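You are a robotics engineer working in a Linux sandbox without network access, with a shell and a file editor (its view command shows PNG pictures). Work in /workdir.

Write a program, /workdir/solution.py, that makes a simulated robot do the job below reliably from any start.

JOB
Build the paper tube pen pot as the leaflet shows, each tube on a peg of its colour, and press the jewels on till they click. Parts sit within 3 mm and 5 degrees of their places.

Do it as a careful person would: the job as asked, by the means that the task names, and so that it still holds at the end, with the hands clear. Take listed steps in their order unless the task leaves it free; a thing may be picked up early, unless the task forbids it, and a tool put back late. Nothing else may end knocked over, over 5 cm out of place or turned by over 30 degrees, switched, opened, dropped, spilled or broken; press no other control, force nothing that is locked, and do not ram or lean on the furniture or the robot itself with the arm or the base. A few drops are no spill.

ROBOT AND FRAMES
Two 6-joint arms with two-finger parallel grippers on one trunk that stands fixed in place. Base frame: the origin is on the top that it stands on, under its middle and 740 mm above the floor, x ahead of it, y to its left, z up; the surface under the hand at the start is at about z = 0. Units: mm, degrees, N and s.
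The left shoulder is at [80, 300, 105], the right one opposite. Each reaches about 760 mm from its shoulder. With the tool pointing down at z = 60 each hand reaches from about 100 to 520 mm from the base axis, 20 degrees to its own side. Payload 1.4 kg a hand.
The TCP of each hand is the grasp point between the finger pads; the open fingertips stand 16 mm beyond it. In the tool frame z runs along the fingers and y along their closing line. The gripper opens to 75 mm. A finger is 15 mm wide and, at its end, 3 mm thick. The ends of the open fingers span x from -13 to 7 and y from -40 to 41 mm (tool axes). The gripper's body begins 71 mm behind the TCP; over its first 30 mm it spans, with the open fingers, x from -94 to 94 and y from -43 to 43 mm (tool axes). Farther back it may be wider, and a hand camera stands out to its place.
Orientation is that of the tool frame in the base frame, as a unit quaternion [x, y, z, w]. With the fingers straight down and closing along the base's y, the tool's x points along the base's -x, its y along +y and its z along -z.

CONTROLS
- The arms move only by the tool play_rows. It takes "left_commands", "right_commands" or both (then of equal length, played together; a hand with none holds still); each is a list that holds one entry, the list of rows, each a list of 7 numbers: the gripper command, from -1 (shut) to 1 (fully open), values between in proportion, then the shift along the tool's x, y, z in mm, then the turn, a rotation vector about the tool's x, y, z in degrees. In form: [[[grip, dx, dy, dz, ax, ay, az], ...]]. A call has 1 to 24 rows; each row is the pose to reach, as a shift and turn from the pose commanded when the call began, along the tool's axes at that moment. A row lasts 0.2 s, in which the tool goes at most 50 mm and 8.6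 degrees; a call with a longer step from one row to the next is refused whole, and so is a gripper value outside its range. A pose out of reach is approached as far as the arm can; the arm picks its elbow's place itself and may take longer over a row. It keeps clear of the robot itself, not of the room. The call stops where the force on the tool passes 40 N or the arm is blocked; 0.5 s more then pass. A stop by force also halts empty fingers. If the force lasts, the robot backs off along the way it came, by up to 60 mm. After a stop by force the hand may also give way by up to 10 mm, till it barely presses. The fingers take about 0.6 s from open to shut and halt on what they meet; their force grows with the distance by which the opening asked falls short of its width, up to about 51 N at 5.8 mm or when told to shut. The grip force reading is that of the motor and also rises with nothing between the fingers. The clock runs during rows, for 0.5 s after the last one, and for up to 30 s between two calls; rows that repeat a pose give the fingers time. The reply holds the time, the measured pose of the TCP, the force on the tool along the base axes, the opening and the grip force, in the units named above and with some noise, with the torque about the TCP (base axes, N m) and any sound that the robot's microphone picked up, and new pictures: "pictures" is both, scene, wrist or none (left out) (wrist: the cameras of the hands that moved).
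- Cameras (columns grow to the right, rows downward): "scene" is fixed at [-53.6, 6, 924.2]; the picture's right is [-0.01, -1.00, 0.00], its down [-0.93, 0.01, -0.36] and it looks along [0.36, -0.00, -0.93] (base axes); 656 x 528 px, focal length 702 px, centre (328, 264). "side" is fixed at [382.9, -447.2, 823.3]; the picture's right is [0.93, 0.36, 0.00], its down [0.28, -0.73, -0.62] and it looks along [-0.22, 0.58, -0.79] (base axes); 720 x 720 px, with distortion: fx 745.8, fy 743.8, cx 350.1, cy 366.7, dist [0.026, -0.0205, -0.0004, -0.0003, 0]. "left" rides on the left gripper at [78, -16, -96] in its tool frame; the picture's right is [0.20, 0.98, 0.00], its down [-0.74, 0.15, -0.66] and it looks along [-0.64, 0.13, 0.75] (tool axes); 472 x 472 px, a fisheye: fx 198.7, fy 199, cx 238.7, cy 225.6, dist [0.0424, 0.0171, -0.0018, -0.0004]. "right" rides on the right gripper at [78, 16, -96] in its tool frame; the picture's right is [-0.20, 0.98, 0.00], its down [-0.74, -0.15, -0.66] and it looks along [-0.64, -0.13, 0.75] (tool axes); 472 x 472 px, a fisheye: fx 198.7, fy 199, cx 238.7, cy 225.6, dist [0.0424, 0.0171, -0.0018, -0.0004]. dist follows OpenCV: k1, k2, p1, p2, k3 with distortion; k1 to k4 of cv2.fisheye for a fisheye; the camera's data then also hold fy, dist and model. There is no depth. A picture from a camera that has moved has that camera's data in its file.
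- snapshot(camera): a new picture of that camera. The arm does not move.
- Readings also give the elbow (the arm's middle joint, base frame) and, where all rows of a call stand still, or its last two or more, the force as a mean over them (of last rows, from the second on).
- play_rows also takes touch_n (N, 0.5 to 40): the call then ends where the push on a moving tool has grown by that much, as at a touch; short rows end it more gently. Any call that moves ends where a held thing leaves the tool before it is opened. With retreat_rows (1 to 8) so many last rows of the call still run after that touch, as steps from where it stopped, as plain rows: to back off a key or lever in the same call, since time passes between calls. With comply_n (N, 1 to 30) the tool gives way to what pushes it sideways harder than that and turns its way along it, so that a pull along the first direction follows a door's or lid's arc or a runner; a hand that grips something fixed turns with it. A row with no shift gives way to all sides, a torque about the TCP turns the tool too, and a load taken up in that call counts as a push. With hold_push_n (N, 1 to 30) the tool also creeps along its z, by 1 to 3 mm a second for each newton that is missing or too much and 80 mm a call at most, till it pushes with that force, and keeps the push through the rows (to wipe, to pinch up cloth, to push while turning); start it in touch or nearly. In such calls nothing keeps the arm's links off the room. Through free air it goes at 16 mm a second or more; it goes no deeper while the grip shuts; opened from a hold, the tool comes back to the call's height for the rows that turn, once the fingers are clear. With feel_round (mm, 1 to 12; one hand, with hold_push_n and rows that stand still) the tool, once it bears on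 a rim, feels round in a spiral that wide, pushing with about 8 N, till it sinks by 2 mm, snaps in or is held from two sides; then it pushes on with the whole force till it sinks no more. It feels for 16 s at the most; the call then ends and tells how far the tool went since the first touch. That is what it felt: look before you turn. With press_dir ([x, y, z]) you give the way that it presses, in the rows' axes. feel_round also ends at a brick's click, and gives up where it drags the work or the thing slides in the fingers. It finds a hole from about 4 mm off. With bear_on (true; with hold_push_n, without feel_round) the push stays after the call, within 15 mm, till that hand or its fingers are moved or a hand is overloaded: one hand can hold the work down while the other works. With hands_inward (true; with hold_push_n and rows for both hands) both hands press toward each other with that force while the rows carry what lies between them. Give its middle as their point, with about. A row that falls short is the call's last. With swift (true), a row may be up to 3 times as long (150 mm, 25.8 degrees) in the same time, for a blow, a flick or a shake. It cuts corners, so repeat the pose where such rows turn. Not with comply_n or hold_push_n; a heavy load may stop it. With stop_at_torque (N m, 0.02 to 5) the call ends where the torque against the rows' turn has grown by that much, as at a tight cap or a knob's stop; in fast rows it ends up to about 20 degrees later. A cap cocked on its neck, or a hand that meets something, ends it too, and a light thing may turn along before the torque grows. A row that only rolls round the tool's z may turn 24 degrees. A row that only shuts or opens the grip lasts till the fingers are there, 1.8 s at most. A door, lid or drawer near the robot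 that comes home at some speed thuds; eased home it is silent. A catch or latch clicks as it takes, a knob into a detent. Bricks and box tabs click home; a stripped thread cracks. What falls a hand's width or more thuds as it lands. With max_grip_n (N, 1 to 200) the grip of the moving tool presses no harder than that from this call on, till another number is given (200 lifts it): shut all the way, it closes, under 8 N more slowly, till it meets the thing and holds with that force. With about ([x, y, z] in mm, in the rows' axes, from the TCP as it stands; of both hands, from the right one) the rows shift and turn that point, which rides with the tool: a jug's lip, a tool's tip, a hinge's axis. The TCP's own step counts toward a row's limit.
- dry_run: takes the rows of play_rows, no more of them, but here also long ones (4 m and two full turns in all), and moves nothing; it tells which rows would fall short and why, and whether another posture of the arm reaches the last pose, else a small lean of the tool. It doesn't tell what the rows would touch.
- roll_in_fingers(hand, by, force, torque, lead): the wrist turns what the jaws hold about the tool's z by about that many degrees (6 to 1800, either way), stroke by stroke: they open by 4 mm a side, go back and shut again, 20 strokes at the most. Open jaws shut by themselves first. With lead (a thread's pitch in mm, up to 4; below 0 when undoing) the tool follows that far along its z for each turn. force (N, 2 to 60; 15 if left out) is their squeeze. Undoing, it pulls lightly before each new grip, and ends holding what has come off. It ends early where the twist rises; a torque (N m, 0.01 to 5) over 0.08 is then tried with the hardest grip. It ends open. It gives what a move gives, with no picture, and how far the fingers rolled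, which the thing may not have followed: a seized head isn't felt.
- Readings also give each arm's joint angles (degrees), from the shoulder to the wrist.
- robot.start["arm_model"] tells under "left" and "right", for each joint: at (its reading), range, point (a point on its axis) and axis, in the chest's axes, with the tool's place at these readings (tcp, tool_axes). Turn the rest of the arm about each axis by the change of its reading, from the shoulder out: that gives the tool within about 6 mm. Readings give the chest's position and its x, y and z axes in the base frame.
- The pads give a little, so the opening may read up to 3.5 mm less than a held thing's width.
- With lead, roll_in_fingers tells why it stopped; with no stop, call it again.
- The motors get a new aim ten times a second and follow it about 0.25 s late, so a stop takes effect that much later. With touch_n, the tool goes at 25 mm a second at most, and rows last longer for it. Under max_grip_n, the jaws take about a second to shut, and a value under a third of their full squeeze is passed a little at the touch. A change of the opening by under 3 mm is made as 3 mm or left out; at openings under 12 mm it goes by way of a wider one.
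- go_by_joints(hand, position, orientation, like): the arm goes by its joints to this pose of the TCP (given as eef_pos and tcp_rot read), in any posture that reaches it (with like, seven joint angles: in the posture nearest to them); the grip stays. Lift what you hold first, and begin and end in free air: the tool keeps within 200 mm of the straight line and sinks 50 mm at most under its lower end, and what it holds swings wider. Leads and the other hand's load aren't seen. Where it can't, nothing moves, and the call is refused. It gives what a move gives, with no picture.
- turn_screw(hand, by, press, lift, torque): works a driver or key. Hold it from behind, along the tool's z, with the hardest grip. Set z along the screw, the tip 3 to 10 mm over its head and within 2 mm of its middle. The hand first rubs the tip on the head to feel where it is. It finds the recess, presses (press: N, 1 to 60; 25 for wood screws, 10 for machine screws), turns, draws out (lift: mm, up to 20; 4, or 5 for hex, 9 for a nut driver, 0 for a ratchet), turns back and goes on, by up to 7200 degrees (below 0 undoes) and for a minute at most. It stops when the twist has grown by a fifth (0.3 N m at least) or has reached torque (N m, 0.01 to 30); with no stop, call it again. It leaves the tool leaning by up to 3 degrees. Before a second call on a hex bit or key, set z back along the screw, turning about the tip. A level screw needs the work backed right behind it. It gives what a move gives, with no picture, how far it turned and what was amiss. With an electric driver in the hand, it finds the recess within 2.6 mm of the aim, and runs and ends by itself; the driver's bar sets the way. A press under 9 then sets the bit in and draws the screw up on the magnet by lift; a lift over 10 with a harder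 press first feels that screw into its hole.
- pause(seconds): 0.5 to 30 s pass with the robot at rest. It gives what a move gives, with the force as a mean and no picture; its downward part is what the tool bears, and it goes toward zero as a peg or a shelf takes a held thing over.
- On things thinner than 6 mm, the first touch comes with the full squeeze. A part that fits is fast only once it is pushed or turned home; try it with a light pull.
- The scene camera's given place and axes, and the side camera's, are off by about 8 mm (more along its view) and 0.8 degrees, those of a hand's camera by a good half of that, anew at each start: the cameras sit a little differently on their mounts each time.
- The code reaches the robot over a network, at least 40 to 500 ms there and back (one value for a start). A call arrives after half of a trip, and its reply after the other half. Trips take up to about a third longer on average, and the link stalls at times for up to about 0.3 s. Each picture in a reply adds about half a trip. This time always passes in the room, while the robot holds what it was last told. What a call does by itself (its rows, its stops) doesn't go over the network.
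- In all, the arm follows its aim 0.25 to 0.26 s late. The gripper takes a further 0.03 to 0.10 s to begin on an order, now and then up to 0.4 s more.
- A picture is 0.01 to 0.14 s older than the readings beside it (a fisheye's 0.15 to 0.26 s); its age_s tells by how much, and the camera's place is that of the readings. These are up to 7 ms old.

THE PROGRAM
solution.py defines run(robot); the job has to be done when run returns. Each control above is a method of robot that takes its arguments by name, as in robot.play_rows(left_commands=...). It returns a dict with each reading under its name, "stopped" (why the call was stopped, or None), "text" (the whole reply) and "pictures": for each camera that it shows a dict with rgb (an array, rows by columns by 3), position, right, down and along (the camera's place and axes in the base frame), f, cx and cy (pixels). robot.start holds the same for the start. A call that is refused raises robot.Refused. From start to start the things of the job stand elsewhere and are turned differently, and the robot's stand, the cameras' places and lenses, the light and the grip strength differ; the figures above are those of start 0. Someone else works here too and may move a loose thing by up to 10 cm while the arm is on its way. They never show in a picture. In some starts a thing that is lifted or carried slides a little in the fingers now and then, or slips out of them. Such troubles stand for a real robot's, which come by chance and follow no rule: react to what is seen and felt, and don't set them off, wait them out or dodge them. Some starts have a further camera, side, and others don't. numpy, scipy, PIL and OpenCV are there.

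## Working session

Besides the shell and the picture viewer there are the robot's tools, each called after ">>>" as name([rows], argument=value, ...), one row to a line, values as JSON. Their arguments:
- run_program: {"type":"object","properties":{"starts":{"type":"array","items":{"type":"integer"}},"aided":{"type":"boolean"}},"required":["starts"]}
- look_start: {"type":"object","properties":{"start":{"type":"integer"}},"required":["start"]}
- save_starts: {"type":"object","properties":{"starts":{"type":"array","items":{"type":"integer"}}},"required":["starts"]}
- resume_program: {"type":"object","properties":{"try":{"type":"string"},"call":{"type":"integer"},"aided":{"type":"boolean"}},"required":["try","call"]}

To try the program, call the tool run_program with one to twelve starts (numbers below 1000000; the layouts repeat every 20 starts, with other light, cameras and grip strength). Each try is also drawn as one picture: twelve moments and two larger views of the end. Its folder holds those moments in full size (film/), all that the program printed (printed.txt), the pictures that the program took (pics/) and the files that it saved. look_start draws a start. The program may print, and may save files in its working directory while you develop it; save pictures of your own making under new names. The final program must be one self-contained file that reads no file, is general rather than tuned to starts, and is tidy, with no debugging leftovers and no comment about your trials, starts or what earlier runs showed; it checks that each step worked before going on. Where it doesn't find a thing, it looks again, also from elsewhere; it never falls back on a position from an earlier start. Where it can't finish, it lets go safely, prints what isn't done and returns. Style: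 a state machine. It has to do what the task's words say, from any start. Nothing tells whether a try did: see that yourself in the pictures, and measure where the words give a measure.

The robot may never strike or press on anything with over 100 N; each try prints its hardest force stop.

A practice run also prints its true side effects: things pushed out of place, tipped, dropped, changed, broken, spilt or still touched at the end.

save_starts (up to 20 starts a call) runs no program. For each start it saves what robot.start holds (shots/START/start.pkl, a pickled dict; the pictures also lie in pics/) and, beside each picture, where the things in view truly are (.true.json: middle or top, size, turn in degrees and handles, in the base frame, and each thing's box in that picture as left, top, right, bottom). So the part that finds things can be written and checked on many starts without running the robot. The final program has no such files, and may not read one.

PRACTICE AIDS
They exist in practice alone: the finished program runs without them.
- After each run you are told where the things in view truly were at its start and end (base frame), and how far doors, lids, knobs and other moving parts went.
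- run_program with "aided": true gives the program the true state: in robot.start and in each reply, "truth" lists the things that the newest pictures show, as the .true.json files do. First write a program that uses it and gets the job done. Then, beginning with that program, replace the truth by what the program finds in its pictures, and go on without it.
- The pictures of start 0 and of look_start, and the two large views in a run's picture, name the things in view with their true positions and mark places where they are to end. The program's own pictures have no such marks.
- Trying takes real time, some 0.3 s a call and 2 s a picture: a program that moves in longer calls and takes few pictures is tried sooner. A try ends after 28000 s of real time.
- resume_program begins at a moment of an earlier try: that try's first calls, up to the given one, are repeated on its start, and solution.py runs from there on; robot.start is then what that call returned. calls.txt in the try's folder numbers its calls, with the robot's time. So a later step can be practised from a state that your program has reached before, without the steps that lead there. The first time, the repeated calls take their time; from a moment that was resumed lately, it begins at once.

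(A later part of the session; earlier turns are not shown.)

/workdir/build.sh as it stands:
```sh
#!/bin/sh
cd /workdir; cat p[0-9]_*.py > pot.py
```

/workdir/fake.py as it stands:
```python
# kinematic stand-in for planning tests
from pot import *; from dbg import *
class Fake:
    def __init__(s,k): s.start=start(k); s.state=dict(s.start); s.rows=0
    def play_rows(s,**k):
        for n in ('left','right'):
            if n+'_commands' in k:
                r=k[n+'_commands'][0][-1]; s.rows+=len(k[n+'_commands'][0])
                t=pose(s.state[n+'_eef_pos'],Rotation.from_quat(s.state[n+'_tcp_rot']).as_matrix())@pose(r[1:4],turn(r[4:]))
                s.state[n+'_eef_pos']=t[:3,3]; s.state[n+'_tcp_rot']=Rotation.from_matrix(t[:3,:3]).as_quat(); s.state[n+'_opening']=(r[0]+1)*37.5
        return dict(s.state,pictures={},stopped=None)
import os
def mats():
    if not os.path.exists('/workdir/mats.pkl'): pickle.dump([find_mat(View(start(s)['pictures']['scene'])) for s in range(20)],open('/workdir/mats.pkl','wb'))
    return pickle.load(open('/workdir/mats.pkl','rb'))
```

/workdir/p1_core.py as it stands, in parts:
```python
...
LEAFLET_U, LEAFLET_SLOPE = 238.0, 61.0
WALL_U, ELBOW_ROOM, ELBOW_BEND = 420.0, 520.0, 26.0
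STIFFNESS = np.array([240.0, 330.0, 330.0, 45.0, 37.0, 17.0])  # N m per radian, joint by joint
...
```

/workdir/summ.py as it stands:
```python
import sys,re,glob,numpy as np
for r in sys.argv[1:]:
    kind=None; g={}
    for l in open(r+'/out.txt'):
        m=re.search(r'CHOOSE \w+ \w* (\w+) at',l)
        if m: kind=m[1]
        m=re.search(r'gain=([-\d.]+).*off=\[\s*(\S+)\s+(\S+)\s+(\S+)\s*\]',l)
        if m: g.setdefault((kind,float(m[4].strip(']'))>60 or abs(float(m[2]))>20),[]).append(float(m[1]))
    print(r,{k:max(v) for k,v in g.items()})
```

```bash
cd /workdir && sed -i 's/WALL_U, ELBOW_ROOM, ELBOW_BEND = 420.0, 520.0, 26.0/WALL_U, ELBOW_ROOM, ELBOW_BEND = 420.0, 520.0, 32.0/' p1_core.py && ./build.sh && (timeout 570 python3 t20.py 0 1 2 3 4 5 6 7 8 9 > v/p1.txt 2>&1 &) ; timeout 570 python3 t20.py 10 11 12 13 14 16 17 18 19 > v/p2.txt 2>&1; sleep 12; cat v/p1.txt v/p2.txt | sed 's/.t[0-9]*\/[0-9]* //g' | cut -c1-200
```

```text
0 18 lr1/22 ld2/30 lj3/14 lj3/14 lj4/30 lj5/30 DONE rows 1420 cpu 7
1 18 lr1/22 ld3/30 lj3/22 lj4/30 rj3/14 rj4/22 DONE rows 1431 cpu 7
2 18 lr1/22 ld2/30 lj3/14 lj3/14 lj4/22 lj5/30 DONE rows 1392 cpu 7
3 18 lr1/22 rd4/54 rj3/22 rj5/38 lj2/14 lj5/30 DONE rows 1563 cpu 13
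4 18 lr1/22 ld2/30 lj3/14 lj4/22 lj5/30 rj3/14 DONE rows 1412 cpu 7
5 18 lr1/22 ld2/30 lj3/14 lj3/14 lj4/22 ASIDE(l -7.4 [-28. -19. -63.] pitch32 [180.   0.]) lj3/14 DONE rows 1497 cpu 9
6 18 lr1/22 ld3/38 lj3/14 lj4/22 rj3/14 rj4/22 DONE rows 1432 cpu 6
7 18 rr2/30 rd1/30 rj2/14 rj2/14 rj2/14 rj3/14 DONE rows 1565 cpu 8
8 18 lr1/22 rd4/46 rj3/22 rj4/22 rj5/30 lj3/14 DONE rows 1491 cpu 7
9 18 lr1/22 ld3/30 lj3/14 lj3/14 lj4/22 rj4/22 DONE rows 1407 cpu 6
10 18 lr1/22 ld4/46 lj3/22 lj4/30 lj5/30 lj5/22 DONE rows 1425 cpu 7
11 18 lr1/22 ld3/30 lj3/14 lj4/30 lj6/38 ASIDE(r -8.3 [ 13. -10.  51.] pitch16 [150. -60.]) rj3/14 DONE rows 1540 cpu 10
12 18 lr1/22 ld3/38 lj4/30 rj3/14 rj4/22 ASIDE(r -6.3 [ 47. -24.  87.] pitch47 [180.   0.]) rj5/30 DONE rows 1551 cpu 10
13 18 lr1/22 rd4/54 rj4/30 lj2/14 lj3/14 ASIDE(l -1.8 [-29. -18. -70.] pitch32 [180.   0.]) lj3/14 DONE rows 1595 cpu 15
14 18 lr1/22 ld2/30 lj3/22 lj4/22 lj5/30 rj5/22 DONE rows 1433 cpu 7
16 18 lr1/22 ld4/30 lj2/14 lj3/22 lj3/14 lj5/38 DONE rows 1414 cpu 6
17 18 lr1/22 ld3/30 lj2/14 lj3/22 lj4/30 lj5/30 DONE rows 1417 cpu 6
18 18 lr1/22 rd4/54 rj3/22 rj5/30 rj5/38 lj3/14 DONE rows 1497 cpu 10
19 18 lr1/22 ld4/46 lj2/14 lj3/22 lj4/22 lj5/30 DONE rows 1473 cpu 6
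```

>>> run_program(starts=[61,62,64,66,67,68,70,71])

```text
start 61: the program ran to its end; ended at 643 s after 309 calls; force stops 0; side effects: none; picture: runs/019_start61/film.png
truly, at the start (base frame, mm): gold paper tube middle [304.0, 215.0, 53.0], turned -90.0 degrees; black paper tube middle [249.0, 162.0, 53.0], turned -90.0 degrees; purple paper tube middle [249.0, -121.0, 53.0], turned -90.0 degrees; purple paper tube middle [304.0, 268.0, 53.0], turned -90.0 degrees; black paper tube middle [304.0, -121.0, 53.0], turned -90.0 degrees; gold paper tube middle [249.0, 268.0, 53.0], turned -90.0 degrees; gold paper tube middle [249.0, -68.0, 53.0], turned -90.0 degrees; black paper tube middle [249.0, -174.0, 53.0], turned -90.0 degrees; purple paper tube middle [304.0, -174.0, 53.0], turned -90.0 degrees; purple paper tube middle [249.0, 215.0, 53.0], turned -90.0 degrees; black paper tube middle [304.0, 162.0, 53.0], turned -90.0 degrees; gold paper tube middle [304.0, -68.0, 53.0], turned -90.0 degrees; glitter rim middle [443.0, 238.0, 20.0], turned -88.0 degrees; pot divider middle [409.0, 47.0, 68.0], turned -90.0 degrees; red jewel middle [502.0, 136.0, 16.0], turned 9.0 degrees; red jewel middle [400.0, -132.0, 16.0], turned 45.0 degrees
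truly, at the end (base frame, mm): gold paper tube middle [276.0, 86.0, 67.0], turned -134.0 degrees; black paper tube middle [258.0, 75.0, 67.0], turned -8.0 degrees; purple paper tube middle [248.0, 36.0, 67.0], turned -74.0 degrees; purple paper tube middle [326.0, 58.0, 67.0], turned -149.0 degrees; black paper tube middle [258.0, 18.0, 67.0], turned -74.0 degrees; gold paper tube middle [297.0, 8.0, 67.0], turned -120.0 degrees; gold paper tube middle [297.0, 86.0, 67.0], turned -104.0 degrees; black paper tube middle [315.0, 19.0, 67.0], turned -43.0 degrees; purple paper tube middle [248.0, 57.0, 67.0], turned -150.0 degrees; purple paper tube middle [326.0, 37.0, 67.0], turned -179.0 degrees; black paper tube middle [315.0, 76.0, 67.0], turned -88.0 degrees; gold paper tube middle [277.0, 8.0, 67.0], turned -90.0 degrees; glitter rim middle [287.0, 48.0, 115.0], turned -89.0 degrees; pot divider middle [287.0, 47.0, 82.0], turned -90.0 degrees; red jewel middle [259.0, 75.0, 130.0], turned -5.0 degrees; red jewel middle [316.0, 21.0, 130.0], turned 45.0 degrees
The pen pot is built.

start 62: the program ran to its end; ended at 661 s after 286 calls; force stops 0; side effects: none; picture: runs/019_start62/film.png
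truly, at the start (base frame, mm): gold paper tube middle [254.0, 215.0, 53.0], turned -90.0 degrees; black paper tube middle [199.0, 162.0, 53.0], turned -90.0 degrees; purple paper tube middle [199.0, -121.0, 53.0], turned -90.0 degrees; purple paper tube middle [254.0, 268.0, 53.0], turned -90.0 degrees; black paper tube middle [254.0, -121.0, 53.0], turned -90.0 degrees; gold paper tube middle [199.0, 268.0, 53.0], turned -90.0 degrees; gold paper tube middle [199.0, -68.0, 53.0], turned -90.0 degrees; black paper tube middle [199.0, -174.0, 53.0], turned -90.0 degrees; purple paper tube middle [254.0, -174.0, 53.0], turned -90.0 degrees; purple paper tube middle [199.0, 215.0, 53.0], turned -90.0 degrees; black paper tube middle [254.0, 162.0, 53.0], turned -90.0 degrees; gold paper tube middle [254.0, -68.0, 53.0], turned -90.0 degrees; glitter rim middle [369.0, 197.0, 20.0], turned -90.0 degrees; pot divider middle [359.0, 47.0, 68.0], turned -90.0 degrees; red jewel middle [452.0, 232.0, 16.0], turned -69.0 degrees; red jewel middle [390.0, -45.0, 16.0], turned -8.0 degrees
truly, at the end (base frame, mm): gold paper tube middle [226.0, 86.0, 67.0], turned -134.0 degrees; black paper tube middle [209.0, 76.0, 67.0], turned 0.0 degrees; purple paper tube middle [198.0, 36.0, 67.0], turned -60.0 degrees; purple paper tube middle [277.0, 57.0, 67.0], turned -150.0 degrees; black paper tube middle [209.0, 18.0, 67.0], turned -60.0 degrees; gold paper tube middle [227.0, 8.0, 67.0], turned -120.0 degrees; gold paper tube middle [247.0, 86.0, 67.0], turned -120.0 degrees; black paper tube middle [266.0, 18.0, 67.0], turned -30.0 degrees; purple paper tube middle [276.0, 36.0, 67.0], turned -90.0 degrees; purple paper tube middle [198.0, 57.0, 67.0], turned 166.0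 degrees; black paper tube middle [266.0, 75.0, 67.0], turned -90.0 degrees; gold paper tube middle [248.0, 8.0, 67.0], turned -60.0 degrees; glitter rim middle [236.0, 47.0, 115.0], turned -88.0 degrees; pot divider middle [237.0, 47.0, 82.0], turned -90.0 degrees; red jewel middle [207.0, 74.0, 130.0], turned -113.0 degrees; red jewel middle [262.0, 75.0, 130.0], turned -6.0 degrees
The pen pot is built.

start 64: the program ran to its end; ended at 740 s after 335 calls; force stops 0; side effects: none; picture: runs/019_start64/film.png
truly, at the start (base frame, mm): gold paper tube middle [204.0, 165.0, 53.0], turned -90.0 degrees; black paper tube middle [149.0, 112.0, 53.0], turned -90.0 degrees; purple paper tube middle [149.0, -171.0, 53.0], turned -90.0 degrees; purple paper tube middle [204.0, 218.0, 53.0], turned -90.0 degrees; black paper tube middle [204.0, -171.0, 53.0], turned -90.0 degrees; gold paper tube middle [149.0, 218.0, 53.0], turned -90.0 degrees; gold paper tube middle [149.0, -118.0, 53.0], turned -90.0 degrees; black paper tube middle [149.0, -224.0, 53.0], turned -90.0 degrees; purple paper tube middle [204.0, -224.0, 53.0], turned -90.0 degrees; purple paper tube middle [149.0, 165.0, 53.0], turned -90.0 degrees; black paper tube middle [204.0, 112.0, 53.0], turned -90.0 degrees; gold paper tube middle [204.0, -118.0, 53.0], turned -90.0 degrees; glitter rim middle [347.0, 146.0, 20.0], turned 99.0 degrees; pot divider middle [309.0, -3.0, 68.0], turned -90.0 degrees; red jewel middle [373.0, -108.0, 16.0], turned 71.0 degrees; red jewel middle [261.0, -183.0, 16.0], turned 142.0 degrees
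truly, at the end (base frame, mm): gold paper tube middle [177.0, -42.0, 67.0], turned -135.0 degrees; black paper tube middle [216.0, 26.0, 67.0], turned -75.0 degrees; purple paper tube middle [226.0, 7.0, 67.0], turned -45.0 degrees; purple paper tube middle [148.0, -14.0, 67.0], turned -166.0 degrees; black paper tube middle [216.0, -32.0, 67.0], turned -89.0 degrees; gold paper tube middle [177.0, 36.0, 67.0], turned -120.0 degrees; gold paper tube middle [198.0, 36.0, 67.0], turned -120.0 degrees; black paper tube middle [159.0, -32.0, 67.0], turned -62.0 degrees; purple paper tube middle [226.0, -14.0, 67.0], turned -135.0 degrees; purple paper tube middle [148.0, 7.0, 67.0], turned -166.0 degrees; black paper tube middle [158.0, 25.0, 67.0], turned -105.0 degrees; gold paper tube middle [198.0, -42.0, 67.0], turned -76.0 degrees; glitter rim middle [186.0, -4.0, 115.0], turned 89.0 degrees; pot divider middle [187.0, -3.0, 82.0], turned -90.0 degrees; red jewel middle [158.0, -31.0, 130.0], turned 72.0 degrees; red jewel middle [214.0, 23.0, 130.0], turned 83.0 degrees
The pen pot is built.

start 66: the program ran to its end; ended at 817 s after 357 calls; force stops 0; side effects: none; picture: runs/019_start66/film.png
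truly, at the start (base frame, mm): gold paper tube middle [304.0, 165.0, 53.0], turned -90.0 degrees; black paper tube middle [249.0, 112.0, 53.0], turned -90.0 degrees; purple paper tube middle [249.0, -171.0, 53.0], turned -90.0 degrees; purple paper tube middle [304.0, 218.0, 53.0], turned -90.0 degrees; black paper tube middle [304.0, -171.0, 53.0], turned -90.0 degrees; gold paper tube middle [249.0, 218.0, 53.0], turned -90.0 degrees; gold paper tube middle [249.0, -118.0, 53.0], turned -90.0 degrees; black paper tube middle [249.0, -224.0, 53.0], turned -90.0 degrees; purple paper tube middle [304.0, -224.0, 53.0], turned -90.0 degrees; purple paper tube middle [249.0, 165.0, 53.0], turned -90.0 degrees; black paper tube middle [304.0, 112.0, 53.0], turned -90.0 degrees; gold paper tube middle [304.0, -118.0, 53.0], turned -90.0 degrees; glitter rim middle [436.0, 191.0, 20.0], turned -46.0 degrees; pot divider middle [409.0, -3.0, 68.0], turned -90.0 degrees; red jewel middle [448.0, -146.0, 16.0], turned -156.0 degrees; red jewel middle [403.0, 92.0, 16.0], turned -24.0 degrees
truly, at the end (base frame, mm): gold paper tube middle [277.0, 36.0, 67.0], turned -126.0 degrees; black paper tube middle [258.0, -32.0, 67.0], turned 180.0 degrees; purple paper tube middle [326.0, 7.0, 67.0], turned 0.0 degrees; purple paper tube middle [248.0, -14.0, 67.0], turned -75.0 degrees; black paper tube middle [316.0, -32.0, 67.0], turned -90.0 degrees; gold paper tube middle [298.0, -42.0, 67.0], turned -120.0 degrees; gold paper tube middle [298.0, 36.0, 67.0], turned -105.0 degrees; black paper tube middle [316.0, 25.0, 67.0], turned -75.0 degrees; purple paper tube middle [326.0, -14.0, 67.0], turned -33.0 degrees; purple paper tube middle [248.0, 8.0, 67.0], turned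 -104.0 degrees; black paper tube middle [258.0, 26.0, 67.0], turned -122.0 degrees; gold paper tube middle [277.0, -42.0, 67.0], turned -91.0 degrees; glitter rim middle [288.0, -3.0, 115.0], turned -90.0 degrees; pot divider middle [287.0, -3.0, 82.0], turned -90.0 degrees; red jewel middle [261.0, -31.0, 130.0], turned -157.0 degrees; red jewel middle [261.0, 24.0, 130.0], turned -24.0 degrees
The pen pot is built.

start 67: the program ran to its end; ended at 711 s after 337 calls; force stops 0; side effects: none; picture: runs/019_start67/film.png
truly, at the start (base frame, mm): gold paper tube middle [332.0, 114.0, 53.0], turned -135.0 degrees; black paper tube middle [255.0, 115.0, 53.0], turned -135.0 degrees; purple paper tube middle [55.0, -85.0, 53.0], turned -135.0 degrees; purple paper tube middle [369.0, 151.0, 53.0], turned -135.0 degrees; black paper tube middle [94.0, -124.0, 53.0], turned -135.0 degrees; gold paper tube middle [330.0, 190.0, 53.0], turned -135.0 degrees; gold paper tube middle [93.0, -47.0, 53.0], turned -135.0 degrees; black paper tube middle [18.0, -122.0, 53.0], turned -135.0 degrees; purple paper tube middle [57.0, -161.0, 53.0], turned -135.0 degrees; purple paper tube middle [293.0, 153.0, 53.0], turned -135.0 degrees; black paper tube middle [294.0, 76.0, 53.0], turned -135.0 degrees; gold paper tube middle [132.0, -86.0, 53.0], turned -135.0 degrees; glitter rim middle [436.0, 71.0, 20.0], turned 125.0 degrees; pot divider middle [287.0, -79.0, 68.0], turned -135.0 degrees; red jewel middle [405.0, -46.0, 16.0], turned 137.0 degrees; red jewel middle [250.0, -227.0, 16.0], turned -43.0 degrees
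truly, at the end (base frame, mm): gold paper tube middle [166.0, -13.0, 67.0], turned -60.0 degrees; black paper tube middle [201.0, 47.0, 67.0], turned -57.0 degrees; purple paper tube middle [221.0, -28.0, 67.0], turned -105.0 degrees; purple paper tube middle [166.0, 27.0, 67.0], turned 170.0 degrees; black paper tube middle [161.0, 7.0, 67.0], turned -106.0 degrees; gold paper tube middle [221.0, 42.0, 67.0], turned -165.0 degrees; gold paper tube middle [236.0, 27.0, 67.0], turned -139.0 degrees; black paper tube middle [201.0, -33.0, 67.0], turned -31.0 degrees; purple paper tube middle [181.0, 42.0, 67.0], turned -135.0 degrees; purple paper tube middle [236.0, -13.0, 67.0], turned 120.0 degrees; black paper tube middle [241.0, 7.0, 67.0], turned -166.0 degrees; gold paper tube middle [181.0, -28.0, 67.0], turned -135.0 degrees; glitter rim middle [201.0, 8.0, 115.0], turned 134.0 degrees; pot divider middle [202.0, 7.0, 82.0], turned -135.0 degrees; red jewel middle [162.0, 8.0, 130.0], turned -147.0 degrees; red jewel middle [240.0, 7.0, 130.0], turned 2.0 degrees
The pen pot is built.

start 68: the program ran to its end; ended at 1244 s after 577 calls; force stops 0; side effects: none; picture: runs/019_start68/film.png
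truly, at the start (base frame, mm): gold paper tube middle [254.0, 315.0, 53.0], turned -90.0 degrees; black paper tube middle [199.0, 262.0, 53.0], turned -90.0 degrees; purple paper tube middle [199.0, -21.0, 53.0], turned -90.0 degrees; purple paper tube middle [254.0, 368.0, 53.0], turned -90.0 degrees; black paper tube middle [254.0, -21.0, 53.0], turned -90.0 degrees; gold paper tube middle [199.0, 368.0, 53.0], turned -90.0 degrees; gold paper tube middle [199.0, 32.0, 53.0], turned -90.0 degrees; black paper tube middle [199.0, -74.0, 53.0], turned -90.0 degrees; purple paper tube middle [254.0, -74.0, 53.0], turned -90.0 degrees; purple paper tube middle [199.0, 315.0, 53.0], turned -90.0 degrees; black paper tube middle [254.0, 262.0, 53.0], turned -90.0 degrees; gold paper tube middle [254.0, 32.0, 53.0], turned -90.0 degrees; glitter rim middle [383.0, 313.0, 20.0], turned 135.0 degrees; pot divider middle [359.0, 147.0, 68.0], turned -90.0 degrees; red jewel middle [434.0, -36.0, 16.0], turned -140.0 degrees; red jewel middle [323.0, 79.0, 16.0], turned 85.0 degrees
truly, at the end (base frame, mm): gold paper tube middle [248.0, 185.0, 67.0], turned -125.0 degrees; black paper tube middle [209.0, 176.0, 67.0], turned -119.0 degrees; purple paper tube middle [199.0, 158.0, 67.0], turned -107.0 degrees; purple paper tube middle [276.0, 157.0, 67.0], turned 179.0 degrees; black paper tube middle [208.0, 118.0, 67.0], turned -69.0 degrees; gold paper tube middle [248.0, 107.0, 67.0], turned -158.0 degrees; gold paper tube middle [227.0, 186.0, 67.0], turned -33.0 degrees; black paper tube middle [265.0, 118.0, 67.0], turned -32.0 degrees; purple paper tube middle [198.0, 137.0, 67.0], turned -90.0 degrees; purple paper tube middle [276.0, 136.0, 67.0], turned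 178.0 degrees; black paper tube middle [266.0, 175.0, 67.0], turned -119.0 degrees; gold paper tube middle [227.0, 108.0, 67.0], turned -153.0 degrees; glitter rim middle [101.0, 117.0, 12.0], turned -179.0 degrees; pot divider middle [359.0, 140.0, 68.0], turned -91.0 degrees; red jewel middle [434.0, -36.0, 16.0], turned -140.0 degrees; red jewel middle [323.0, 79.0, 16.0], turned 85.0 degrees
Not done: 1 divider, 4 jewel (the divider doesn't go in).

start 70: the program ran to its end; ended at 804 s after 329 calls; force stops 0; side effects: none; picture: runs/019_start70/film.png
truly, at the start (base frame, mm): gold paper tube middle [304.0, 265.0, 53.0], turned -90.0 degrees; black paper tube middle [249.0, 212.0, 53.0], turned -90.0 degrees; purple paper tube middle [249.0, -71.0, 53.0], turned -90.0 degrees; purple paper tube middle [304.0, 318.0, 53.0], turned -90.0 degrees; black paper tube middle [304.0, -71.0, 53.0], turned -90.0 degrees; gold paper tube middle [249.0, 318.0, 53.0], turned -90.0 degrees; gold paper tube middle [249.0, -18.0, 53.0], turned -90.0 degrees; black paper tube middle [249.0, -124.0, 53.0], turned -90.0 degrees; purple paper tube middle [304.0, -124.0, 53.0], turned -90.0 degrees; purple paper tube middle [249.0, 265.0, 53.0], turned -90.0 degrees; black paper tube middle [304.0, 212.0, 53.0], turned -90.0 degrees; gold paper tube middle [304.0, -18.0, 53.0], turned -90.0 degrees; glitter rim middle [440.0, 212.0, 20.0], turned -94.0 degrees; pot divider middle [409.0, 97.0, 68.0], turned -90.0 degrees; red jewel middle [385.0, -102.0, 16.0], turned -114.0 degrees; red jewel middle [448.0, -43.0, 16.0], turned -40.0 degrees
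truly, at the end (base frame, mm): gold paper tube middle [277.0, 58.0, 67.0], turned -134.0 degrees; black paper tube middle [316.0, 69.0, 67.0], turned -16.0 degrees; purple paper tube middle [326.0, 107.0, 67.0], turned -61.0 degrees; purple paper tube middle [248.0, 86.0, 67.0], turned -165.0 degrees; black paper tube middle [259.0, 68.0, 67.0], turned -89.0 degrees; gold paper tube middle [298.0, 58.0, 67.0], turned -129.0 degrees; gold paper tube middle [277.0, 136.0, 67.0], turned -15.0 degrees; black paper tube middle [259.0, 126.0, 67.0], turned -15.0 degrees; purple paper tube middle [326.0, 86.0, 67.0], turned -120.0 degrees; purple paper tube middle [248.0, 107.0, 67.0], turned 165.0 degrees; black paper tube middle [316.0, 125.0, 67.0], turned -90.0 degrees; gold paper tube middle [298.0, 136.0, 67.0], turned -76.0 degrees; glitter rim middle [288.0, 97.0, 115.0], turned 179.0 degrees; pot divider middle [287.0, 97.0, 82.0], turned -90.0 degrees; red jewel middle [260.0, 70.0, 130.0], turned -84.0 degrees; red jewel middle [315.0, 69.0, 130.0], turned -11.0 degrees
The pen pot is built.

start 71: the program ran to its end; ended at 717 s after 337 calls; force stops 0; side effects: none; picture: runs/019_start71/film.png
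truly, at the start (base frame, mm): gold paper tube middle [304.0, 165.0, 53.0], turned -90.0 degrees; black paper tube middle [249.0, 112.0, 53.0], turned -90.0 degrees; purple paper tube middle [249.0, -171.0, 53.0], turned -90.0 degrees; purple paper tube middle [304.0, 218.0, 53.0], turned -90.0 degrees; black paper tube middle [304.0, -171.0, 53.0], turned -90.0 degrees; gold paper tube middle [249.0, 218.0, 53.0], turned -90.0 degrees; gold paper tube middle [249.0, -118.0, 53.0], turned -90.0 degrees; black paper tube middle [249.0, -224.0, 53.0], turned -90.0 degrees; purple paper tube middle [304.0, -224.0, 53.0], turned -90.0 degrees; purple paper tube middle [249.0, 165.0, 53.0], turned -90.0 degrees; black paper tube middle [304.0, 112.0, 53.0], turned -90.0 degrees; gold paper tube middle [304.0, -118.0, 53.0], turned -90.0 degrees; glitter rim middle [442.0, 178.0, 20.0], turned 75.0 degrees; pot divider middle [409.0, -3.0, 68.0], turned -90.0 degrees; red jewel middle [494.0, 25.0, 16.0], turned 51.0 degrees; red jewel middle [377.0, -40.0, 16.0], turned 125.0 degrees
truly, at the end (base frame, mm): gold paper tube middle [276.0, -42.0, 67.0], turned -146.0 degrees; black paper tube middle [259.0, -32.0, 67.0], turned -179.0 degrees; purple paper tube middle [248.0, 8.0, 67.0], turned -45.0 degrees; purple paper tube middle [248.0, -14.0, 67.0], turned -60.0 degrees; black paper tube middle [316.0, -32.0, 67.0], turned -75.0 degrees; gold paper tube middle [277.0, 36.0, 67.0], turned -120.0 degrees; gold paper tube middle [298.0, 36.0, 67.0], turned -120.0 degrees; black paper tube middle [316.0, 25.0, 67.0], turned -90.0 degrees; purple paper tube middle [326.0, -14.0, 67.0], turned -30.0 degrees; purple paper tube middle [326.0, 7.0, 67.0], turned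 -74.0 degrees; black paper tube middle [259.0, 26.0, 67.0], turned -120.0 degrees; gold paper tube middle [298.0, -42.0, 67.0], turned -75.0 degrees; glitter rim middle [288.0, -3.0, 115.0], turned 0.0 degrees; pot divider middle [287.0, -4.0, 82.0], turned -90.0 degrees; red jewel middle [261.0, -31.0, 130.0], turned 66.0 degrees; red jewel middle [316.0, -31.0, 130.0], turned 79.0 degrees
The pen pot is built.
```

```bash
cd /workdir; for r in runs/019_*; do echo == $r; grep -E "TROUBLE|STATE|SLID|grid lost|search|cpu|thud" $r/out.txt | cut -c1-150 | head -14; done; python3 summ.py runs/019_*
```

```text
== runs/019_start61
643s #309 cpu 65
== runs/019_start62
661s #286 cpu 60
== runs/019_start64
740s #335 cpu 67
== runs/019_start66
412s #166    grid lost 158
420s #169 TROUBLE in slip_on Trouble("the right hand was stopped: stopped in row 2 (right hand): the force on the tool changed by as much as was asked
422s #170 STATE recover -> carry
563s #238    grid lost 222
563s #238 TROUBLE in approach Trouble("the jewel isn't where it was") v222
564s #239 STATE recover -> search
574s #243    grid lost 223
596s #250 search [('d', None), ('r', None), ('j', None), ('j', None), ('j', None), ('j', None)] 12 v231
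713s #310    grid lost 285
713s #310 TROUBLE in approach Trouble("the jewel isn't where it was") v285
714s #311 STATE recover -> search
746s #322 search [('d', None), ('r', None), ('j', None), ('j', None), ('j', None), ('j', None)] 12 v294
817s #357 cpu 75
== runs/019_start67
508s #234 TROUBLE in grasp Trouble('the jewel left the fingers') v216
512s #236 STATE recover -> search
551s #250 search [('d', None), ('r', None), ('j', None), ('j', None), ('j', None), ('j', None)] 12 v225
711s #337 cpu 63
== runs/019_start68
348s #152    TEXT ['heard: thud', 'stopped in row 8 (left hand): the held thing left the tool; the commanded pose is now the measured one'] [1.4, -0.1
348s #152 TROUBLE in carry Trouble('the left arm was stopped on its way: stopped in row 8 (left hand): the held thing left the tool; the commanded pos
350s #154 STATE recover -> search
382s #165 search [('d', None), ('r', None), ('j', None), ('j', None), ('j', None), ('j', None)] 12 v153
426s #179 TROUBLE in choose Trouble('no arm can bring a tube to its place') v165
426s #179 STATE recover -> search
456s #190 search [('d', None), ('r', None), ('j', None), ('j', None), ('j', None), ('j', None)] 12 v174
456s #190 TROUBLE in choose Trouble('no arm can bring a tube to its place') v174
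456s #190 STATE recover -> search
488s #201 search [('d', None), ('r', None), ('j', None), ('j', None), ('j', None), ('j', None)] 12 v183
488s #201 TROUBLE in choose Trouble('no arm can bring a tube to its place') v183
488s #201 STATE recover -> search
521s #212 search [('d', None), ('r', None), ('j', None), ('j', None), ('j', None), ('j', None)] 12 v192
521s #212 TROUBLE in choose Trouble('no arm can bring a tube to its place') v192
== runs/019_start70
741s #301 STATE put_down -> choose
804s #329 cpu 64
== runs/019_start71
669s #311 STATE put_down -> choose
716s #337 cpu 62
runs/019_start61 {('tube', True): 0.03, ('tube', False): 0.03, ('rim', True): 0.0, ('rim', False): 0.02, ('divider', False): 0.05, ('divider', True): 0.0, ('jewel', True): 0.02, ('jewel', False): 0.04}
runs/019_start62 {('tube', True): 0.02, ('tube', False): 0.05, ('rim', True): 0.04, ('rim', False): 0.0, ('divider', False): 0.03, ('divider', True): 0.0, ('jewel', True): 0.0, ('jewel', False): 0.03}
runs/019_start64 {('tube', True): 0.02, ('tube', False): 0.03, ('rim', True): 0.0, ('rim', False): 0.0, ('divider', False): 0.04, ('divider', True): 0.0, ('jewel', True): 0.01, ('jewel', False): 0.05}
runs/019_start66 {('tube', True): 0.08, ('tube', False): 0.08, ('rim', True): 0.0, ('rim', False): 0.0, ('divider', False): 0.01, ('divider', True): 0.0, ('jewel', True): 0.0, ('jewel', False): 0.03}
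runs/019_start67 {('tube', True): 0.03, ('tube', False): 0.12, ('rim', True): 0.0, ('rim', False): 0.0, ('divider', False): 0.03, ('divider', True): 0.0, ('jewel', True): 0.02, ('jewel', False): 0.01}
runs/019_start68 {('tube', True): 0.0, ('tube', False): 0.03, ('rim', True): 0.0, ('rim', False): 0.0, ('divider', False): 0.13, ('divider', True): 0.27}
runs/019_start70 {('tube', True): 0.01, ('tube', False): 0.01, ('rim', True): 0.0, ('rim', False): 0.0, ('divider', False): 0.0, ('divider', True): 0.0, ('jewel', True): 0.0, ('jewel', False): 0.08}
runs/019_start71 {('tube', True): 0.06, ('tube', False): 0.04, ('rim', True): 0.0, ('rim', False): 0.0, ('divider', False): 0.03, ('divider', True): 0.0, ('jewel', True): 0.01, ('jewel', False): 0.03}
```

```bash
cd /workdir && grep -n "CHOOSE.*divider" runs/019_start68/out.txt | head; awk '/CHOOSE.*divider/{f=1} f' runs/019_start68/out.txt | cut -c1-190 | head -70
```

```text
172:830s #330 CHOOSE right  divider at [120.3   0.2] cost 3.0 rel 34 pitch 46
254:940s #402 CHOOSE right  divider at [120.4   0.2] cost 4.7 rel 33 pitch 54
298:1010s #443 CHOOSE right  divider at [120.1   0.2] cost 7.1 rel 33 pitch 54
390:1138s #520 CHOOSE right  divider at [118.8   0.2] cost 12.9 rel 33 pitch 54
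830s #330 CHOOSE right  divider at [120.3   0.2] cost 3.0 rel 34 pitch 46
844s #336     watch v294 d=[ 0.  0.  0. -0.  0. -0.] gain=0.00 op=2.3 off=[-0.2 -0.6 53.2] tilt=0.1 F=[0.5, 1.0, 0.6]
848s #337     watch v295 d=[ 2.1 -0.2 -2.  -0.2  1.3 -0.1] gain=0.01 op=2.1 off=[ -0.8  -6.5 111.5] tilt=1.4 F=[0.2, -1.5, -0.1]
848s #337   carry seat 0 turn 0.0
849s #338     watch v296 d=[-0.1 -0.   0.1  0.  -0.1  0. ] gain=0.01 op=2.1 off=[  1.6   0.2 104.8] tilt=0.3 F=[0.2, 0.3, 0.0]
850s #339     watch v297 d=[ 0.  -0.1 -0.1  0.   0.1 -0.1] gain=0.00 op=2.1 off=[ -0.7   1.7 106.8] tilt=0.3 F=[1.7, 1.3, -0.2]
851s #340     watch v298 d=[ 0.   0.1  0.1 -0.  -0.   0.1] gain=0.00 op=2.1 off=[ -1.7  -0.4 104.7] tilt=0.5 F=[0.7, 0.8, 0.7]
853s #341     watch v299 d=[-0.1 -0.   0.1  0.  -0.  -0.1] gain=0.00 op=2.1 off=[  0.7   0.7 107.1] tilt=0.2 F=[-0.3, -0.1, -0.3]
854s #342     watch v300 d=[ 0.1 -0.   0.   0.   0.   0. ] gain=0.00 op=2.1 off=[  0.   -0.6 105.2] tilt=0.2 F=[0.2, 0.8, 0.7]
858s #343     watch v301 d=[-1.7 -0.4  1.5  0.1 -1.  -0.2] gain=0.02 op=2.1 off=[ 1.1  2.2 38.3] tilt=0.8 F=[-0.1, 0.5, 0.3]
859s #344     watch v302 d=[ 0. -0. -0. -0.  0. -0.] gain=0.00 op=2.1 off=[ 0.1  1.7 36.2] tilt=0.5 F=[1.1, 0.3, 0.2]
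860s #345     watch v303 d=[-0.1  0.1  0.1 -0.  -0.1  0.1] gain=0.02 op=2.1 off=[ 0.1  1.8 36.3] tilt=0.4 F=[-0.7, 0.6, 0.7]
861s #346     watch v304 d=[ 0.  -0.1 -0.   0.1  0.  -0. ] gain=0.00 op=2.1 off=[ 0.6  0.9 36.2] tilt=0.2 F=[0.6, 0.1, 0.8]
862s #347     watch v305 d=[ 0.   0.1 -0.1 -0.2  0.  -0.1] gain=0.01 op=2.1 off=[ 0.8  1.  36.2] tilt=0.3 F=[0.0, -0.7, 1.5]
864s #348     watch v306 d=[-0.1  0.   0.1 -0.  -0.1  0.1] gain=0.00 op=2.1 off=[ 0.7  1.1 36.3] tilt=0.4 F=[-1.6, -2.2, 0.2]
865s #349    TEXT ["stopped in row 2 (right hand): the force on the tool changed by as much as was asked; the commanded pose now lies on the row's line, as far along as t"] [-1.2, -1.0, -0.3
865s #349     watch v307 d=[ 0.  -0.1 -0.   0.1  0.   0. ] gain=0.00 op=2.1 off=[ 1.5  2.8 37.8] tilt=0.8 F=[-1.2, -1.0, -0.3]
866s #350     watch v308 d=[-0.   0.1  0.1 -0.1 -0.  -0. ] gain=0.03 op=2.1 off=[ 0.8  1.5 36.3] tilt=0.3 F=[-0.3, -0.4, 2.0]
867s #351     watch v309 d=[ 0. -0. -0.  0.  0.  0.] gain=0.00 op=2.1 off=[ 0.7  1.6 36.2] tilt=0.4 F=[0.1, 0.0, 3.4]
868s #352     watch v310 d=[ 0. -0. -0. -0.  0. -0.] gain=0.04 op=2.1 off=[ 0.8  1.5 36.5] tilt=0.2 F=[0.8, -0.6, 2.0]
870s #353     watch v311 d=[-0.   0.1  0.  -0.  -0.   0. ] gain=0.00 op=2.1 off=[ 0.7  1.7 36.3] tilt=0.5 F=[-0.6, 1.0, 4.8]
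871s #354     watch v312 d=[ 0.  -0.1  0.   0.1 -0.   0. ] gain=0.00 op=2.1 off=[ 0.9  1.8 36.2] tilt=0.4 F=[0.5, -1.3, 1.7]
872s #355    TEXT ["stopped in row 2 (right hand): the force on the tool changed by as much as was asked; the commanded pose now lies on the row's line, as far along as t"] [-0.7, -0.4, -1.1
872s #355     watch v313 d=[-0.1  0.2  0.1 -0.1 -0.   0.1] gain=0.02 op=2.1 off=[ 2.1  4.3 38.1] tilt=1.2 F=[-0.7, -0.4, -1.1]
873s #356     watch v314 d=[ 0.   0.  -0.1 -0.   0.  -0. ] gain=0.00 op=2.1 off=[ 1.1  2.6 36.5] tilt=0.2 F=[-0.4, -1.2, 2.3]
874s #357     watch v315 d=[ 0.1 -0.1 -0.   0.1  0.  -0. ] gain=0.01 op=2.1 off=[ 1.2  2.7 36.5] tilt=0.3 F=[0.7, -1.2, 2.7]
876s #358     watch v316 d=[ 0.  -0.  -0.1  0.   0.   0. ] gain=0.01 op=2.1 off=[ 1.3  3.  36.3] tilt=0.3 F=[0.5, -1.0, 5.1]
877s #359     watch v317 d=[ 0.  -0.1 -0.   0.   0.  -0. ] gain=0.00 op=2.1 off=[ 1.4  3.3 36.3] tilt=0.2 F=[0.3, -1.2, 6.2]
878s #360     watch v318 d=[-0.   0.1  0.1 -0.  -0.   0. ] gain=0.00 op=2.1 off=[ 1.4  3.9 36.1] tilt=0.5 F=[-0.4, -1.7, 8.2]
879s #361    TEXT ["stopped in row 3 (right hand): the force on the tool changed by as much as was asked; the commanded pose now lies on the row's line, as far along as t"] [-0.7, -1.4, -0.3
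879s #361     watch v319 d=[ 0.  -0.  -0.1  0.   0.  -0. ] gain=0.05 op=2.1 off=[ 3.6  9.9 37.8] tilt=2.0 F=[-0.7, -1.4, -0.3]
881s #362     watch v320 d=[ 0.2 -0.6 -0.2  0.2  0.1 -0.2] gain=0.00 op=2.1 off=[ 1.6  2.6 37.2] tilt=1.0 F=[-0.4, 0.7, 1.3]
882s #363     watch v321 d=[-0.1  0.   0.1  0.  -0.   0. ] gain=0.00 op=2.1 off=[ 0.8  1.1 37.3] tilt=0.6 F=[-0.2, 1.7, 1.2]
883s #364     watch v322 d=[-0.  -0.  -0.1  0.   0.   0. ] gain=0.04 op=2.1 off=[ 0.8  1.1 37. ] tilt=0.8 F=[0.0, 2.1, 2.8]
884s #365     watch v323 d=[ 0.  -0.1  0.1 -0.1 -0.1 -0.1] gain=0.05 op=2.1 off=[ 0.8  1.2 36.9] tilt=1.1 F=[0.3, 0.7, 0.2]
886s #366     watch v324 d=[ 0.  -0.  -0.1  0.1  0.   0. ] gain=0.06 op=2.1 off=[ 0.5  0.8 37.2] tilt=0.6 F=[0.0, 2.3, 2.7]
887s #367    TEXT ["stopped in row 3 (right hand): the force on the tool changed by as much as was asked; the commanded pose now lies on the row's line, as far along as t"] [-0.9, -0.4, -0.2
887s #367     watch v325 d=[ 0.  -0.1  0.   0.1  0.  -0. ] gain=0.00 op=2.1 off=[ 2.9  5.5 40.3] tilt=1.8 F=[-0.9, -0.4, -0.2]
887s #367 TROUBLE in slide_in Trouble("the divider doesn't go in") v325
889s #368     watch v326 d=[ 0.4  1.2 -0.3 -0.4  0.1  0.5] gain=0.05 op=2.1 off=[ -0.    0.6 107. ] tilt=0.9 F=[-0.3, -0.8, -0.8]
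889s #368 STATE recover -> carry
890s #369     watch v327 d=[-0.1 -0.1  0.1  0.3 -0.   0.1] gain=0.04 op=2.1 off=[  2.7   0.7 111.2] tilt=0.5 F=[-0.2, -0.1, 0.0]
890s #369   carry seat 0 turn 0.0
892s #370     watch v328 d=[-0.   0.2  0.  -0.2 -0.  -0. ] gain=0.02 op=2.1 off=[  0.7  -0.5 106. ] tilt=0.2 F=[0.0, -0.6, 0.3]
896s #371     watch v329 d=[-0.4 -0.8  0.4  0.1 -0.2 -0.5] gain=0.06 op=2.1 off=[ 1.  -1.9 37. ] tilt=0.7 F=[-0.4, -0.6, 5.0]
897s #372     watch v330 d=[ 0.  -0.1 -0.1  0.1  0.   0. ] gain=0.06 op=2.1 off=[ 1.4  0.2 37. ] tilt=0.5 F=[-0.6, -1.7, 5.7]
898s #373     watch v331 d=[-0.   0.2 -0.  -0.1 -0.  -0. ] gain=0.03 op=2.1 off=[ 1.9  1.7 36.9] tilt=0.7 F=[-0.7, -2.6, 7.7]
899s #374     watch v332 d=[ 0.  -0.3  0.   0.1 -0.  -0. ] gain=0.04 op=2.1 off=[ 1.7  2.5 37. ] tilt=0.5 F=[-0.6, -3.2, 7.2]
900s #375     watch v333 d=[ 0.  -0.  -0.1 -0.   0.  -0. ] gain=0.02 op=2.1 off=[ 1.7  3.1 36.9] tilt=0.6 F=[0.0, -1.5, 7.2]
902s #376     watch v334 d=[-0.  -0.   0.1  0.1 -0.   0. ] gain=0.03 op=2.1 off=[ 1.8  3.7 36.9] tilt=0.9 F=[-0.6, -1.4, 7.2]
903s #377    TEXT ["stopped in row 3 (right hand): the force on the tool changed by as much as was asked; the commanded pose now lies on the row's line, as far along as t"] [-0.6, -1.1, -0.4
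903s #377     watch v335 d=[-0.   0.2  0.  -0.1 -0.  -0. ] gain=0.05 op=2.1 off=[ 2.5  7.  38. ] tilt=1.8 F=[-0.6, -1.1, -0.4]
904s #378     watch v336 d=[ 0.  -0.2 -0.1  0.1  0.   0. ] gain=0.05 op=2.1 off=[ 1.5  3.8 37.3] tilt=0.9 F=[0.3, -1.0, 0.3]
905s #379     watch v337 d=[ 0.1 -0.1 -0.1 -0.   0.1 -0.1] gain=0.07 op=2.1 off=[ 1.4  3.5 37.5] tilt=0.7 F=[0.4, 0.0, 3.3]
906s #380     watch v338 d=[ 0. -0.  0. -0. -0. -0.] gain=0.08 op=2.1 off=[ 1.4  3.6 37.4] tilt=0.8 F=[0.4, -0.2, 4.5]
908s #381     watch v339 d=[ 0.  -0.1 -0.   0.1  0.  -0. ] gain=0.07 op=2.1 off=[ 1.5  3.6 37.3] tilt=0.8 F=[-0.1, 1.3, 4.7]
909s #382     watch v340 d=[-0.   0.1  0.  -0.  -0.   0. ] gain=0.07 op=2.1 off=[ 1.4  3.7 37.2] tilt=0.7 F=[-0.3, 0.6, 4.3]
910s #383    TEXT ["stopped in row 3 (right hand): the force on the tool changed by as much as was asked; the commanded pose now lies on the row's line, as far along as t"] [-1.4, -1.8, -0.1
910s #383     watch v341 d=[-0.   0.2  0.1 -0.1 -0.1  0. ] gain=0.08 op=2.1 off=[ 3.2  7.2 39.9] tilt=1.9 F=[-1.4, -1.8, -0.1]
911s #384     watch v342 d=[ 0.  -0.1 -0.1  0.1  0.1 -0. ] gain=0.04 op=2.1 off=[ 2.2  4.7 37.7] tilt=0.3 F=[0.2, 0.1, 5.7]
913s #385     watch v343 d=[-0.   0.   0.1 -0.  -0.1  0. ] gain=0.04 op=2.1 off=[ 2.3  5.3 37.3] tilt=0.8 F=[-0.3, -1.0, 3.4]
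914s #386     watch v344 d=[ 0.  0. -0. -0.  0. -0.] gain=0.06 op=2.1 off=[ 2.3  5.5 37.2] tilt=0.8 F=[-0.3, -0.3, 4.9]
915s #387     watch v345 d=[ 0.  -0.  -0.   0.1  0.   0. ] gain=0.07 op=2.1 off=[ 2.4  5.8 37.3] tilt=0.9 F=[-0.4, -0.1, 6.4]
916s #388     watch v346 d=[ 0. -0. -0. -0. -0. -0.] gain=0.10 op=2.1 off=[ 2.2  6.  37.1] tilt=0.7 F=[0.0, -0.5, 5.3]
918s #389    TEXT ["stopped in row 3 (right hand): the force on the tool changed by as much as was asked; the commanded pose now lies on the row's line, as far along as t"] [-0.8, -0.7, -0.6
918s #389     watch v347 d=[-0.   0.1  0.  -0.1 -0.   0. ] gain=0.12 op=2.1 off=[ 3.6  8.8 38.8] tilt=1.6 F=[-0.8, -0.7, -0.6]
919s #390     watch v348 d=[ 0.1 -0.3 -0.1  0.3  0.1 -0.1] gain=0.06 op=2.1 off=[ 2.5  4.4 37.5] tilt=1.3 F=[0.6, 1.6, 2.3]
920s #391     watch v349 d=[-0.   0.1 -0.   0.  -0.   0.1] gain=0.05 op=2.1 off=[ 2.   3.6 37.6] tilt=1.2 F=[0.7, 2.9, 0.8]
921s #392     watch v350 d=[ 0.  -0.1  0.   0.1 -0.  -0. ] gain=0.08 op=2.1 off=[ 1.7  2.6 37.7] tilt=1.0 F=[1.3, 2.1, -0.5]
922s #393     watch v351 d=[ 0. -0. -0.  0.  0.  0.] gain=0.10 op=2.1 off=[ 1.5  2.3 37.6] tilt=0.9 F=[-0.3, 3.9, -0.8]
```

```bash
cd /workdir && grep -vE "watch|force on the tool" runs/019_start68/out.txt | awk '$1+0>325 && $1+0<832' | cut -c1-150
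```

```text
333s #146   placed v139 [-0.   0.3  2.6  0.  -0.  -0. ] 0.95 True
333s #146 CHOOSE left purple tube at [ -39.9 -168.1] cost 1.7 rel -38 pitch 22
348s #152    TEXT ['heard: thud', 'stopped in row 8 (left hand): the held thing left the tool; the commanded pose is now the measured one'] [1.4, -0.1
348s #152 TROUBLE in carry Trouble('the left arm was stopped on its way: stopped in row 8 (left hand): the held thing left the tool; the commanded pos
350s #154 STATE recover -> search
382s #165 search [('d', None), ('r', None), ('j', None), ('j', None), ('j', None), ('j', None)] 12 v153
382s #165 CHOOSE right purple tube at [   0.2 -121.5] cost 1.0 rel 14 pitch 30
407s #171   carry seat 5 turn 0.0
420s #178   placed v165 [ 0.2 -0.   0.3  0.1  0.1 -0. ] 0.96 True
426s #179 TROUBLE in choose Trouble('no arm can bring a tube to its place') v165
426s #179 STATE recover -> search
456s #190 search [('d', None), ('r', None), ('j', None), ('j', None), ('j', None), ('j', None)] 12 v174
456s #190 TROUBLE in choose Trouble('no arm can bring a tube to its place') v174
456s #190 STATE recover -> search
488s #201 search [('d', None), ('r', None), ('j', None), ('j', None), ('j', None), ('j', None)] 12 v183
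488s #201 TROUBLE in choose Trouble('no arm can bring a tube to its place') v183
488s #201 STATE recover -> search
521s #212 search [('d', None), ('r', None), ('j', None), ('j', None), ('j', None), ('j', None)] 12 v192
521s #212 TROUBLE in choose Trouble('no arm can bring a tube to its place') v192
521s #212 STATE recover -> search
550s #222 search [('d', None), ('r', None), ('j', None), ('j', None), ('j', None), ('j', None)] 12 v200
550s #222 TROUBLE in choose Trouble('no arm can bring a tube to its place') v200
550s #222 STATE recover -> search
581s #233 search [('d', None), ('r', None), ('j', None), ('j', None), ('j', None), ('j', None)] 12 v209
581s #233 TROUBLE in choose Trouble('no arm can bring a tube to its place') v209
581s #233 STATE recover -> search
612s #244 search [('d', None), ('r', None), ('j', None), ('j', None), ('j', None), ('j', None)] 12 v218
612s #244 TROUBLE in choose Trouble('no arm can bring a tube to its place') v218
612s #244 STATE recover -> search
644s #255 search [('d', None), ('r', None), ('j', None), ('j', None), ('j', None), ('j', None)] 12 v227
644s #255 TROUBLE in choose Trouble('no arm can bring a tube to its place') v227
644s #255 STATE recover -> search
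674s #266 search [('d', None), ('r', None), ('j', None), ('j', None), ('j', None), ('j', None)] 12 v236
674s #266 TROUBLE in choose Trouble('no arm can bring a tube to its place') v236
674s #266 STATE recover -> search
707s #277 search [('d', None), ('r', None), ('j', None), ('j', None), ('j', None), ('j', None)] 12 v245
707s #277 CHOOSE left purple tube at [-39.7 168.3] cost 4.1 rel 25 pitch 22
726s #284   carry seat 11 turn 255.0
737s #290   placed v256 [-0.7 -0.2 -1.   0.1 -0.2 -0. ] 0.93 True
737s #290 CHOOSE left  rim at [144.3 166.2] cost 1.1 rel 4 pitch 22
744s #292 TROUBLE in approach Trouble("the rim isn't where it was") v258
747s #294 STATE recover -> search
774s #305 search [('d', None), ('j', None), ('j', None), ('j', None), ('j', None), ('r', None)] 12 v267
774s #305 CHOOSE left  rim at [141.9  82.2] cost 1.4 rel 24 pitch 14
793s #311   carry seat 0 turn 270.0
801s #316 STATE recover -> carry
806s #317   carry seat 0 turn 180.0
822s #328   placed v288 [ 1.6  0.3 -0.7 -0.1  0.  -1.1] 0.95 True
830s #330 CHOOSE right  divider at [120.3   0.2] cost 3.0 rel 34 pitch 46
```

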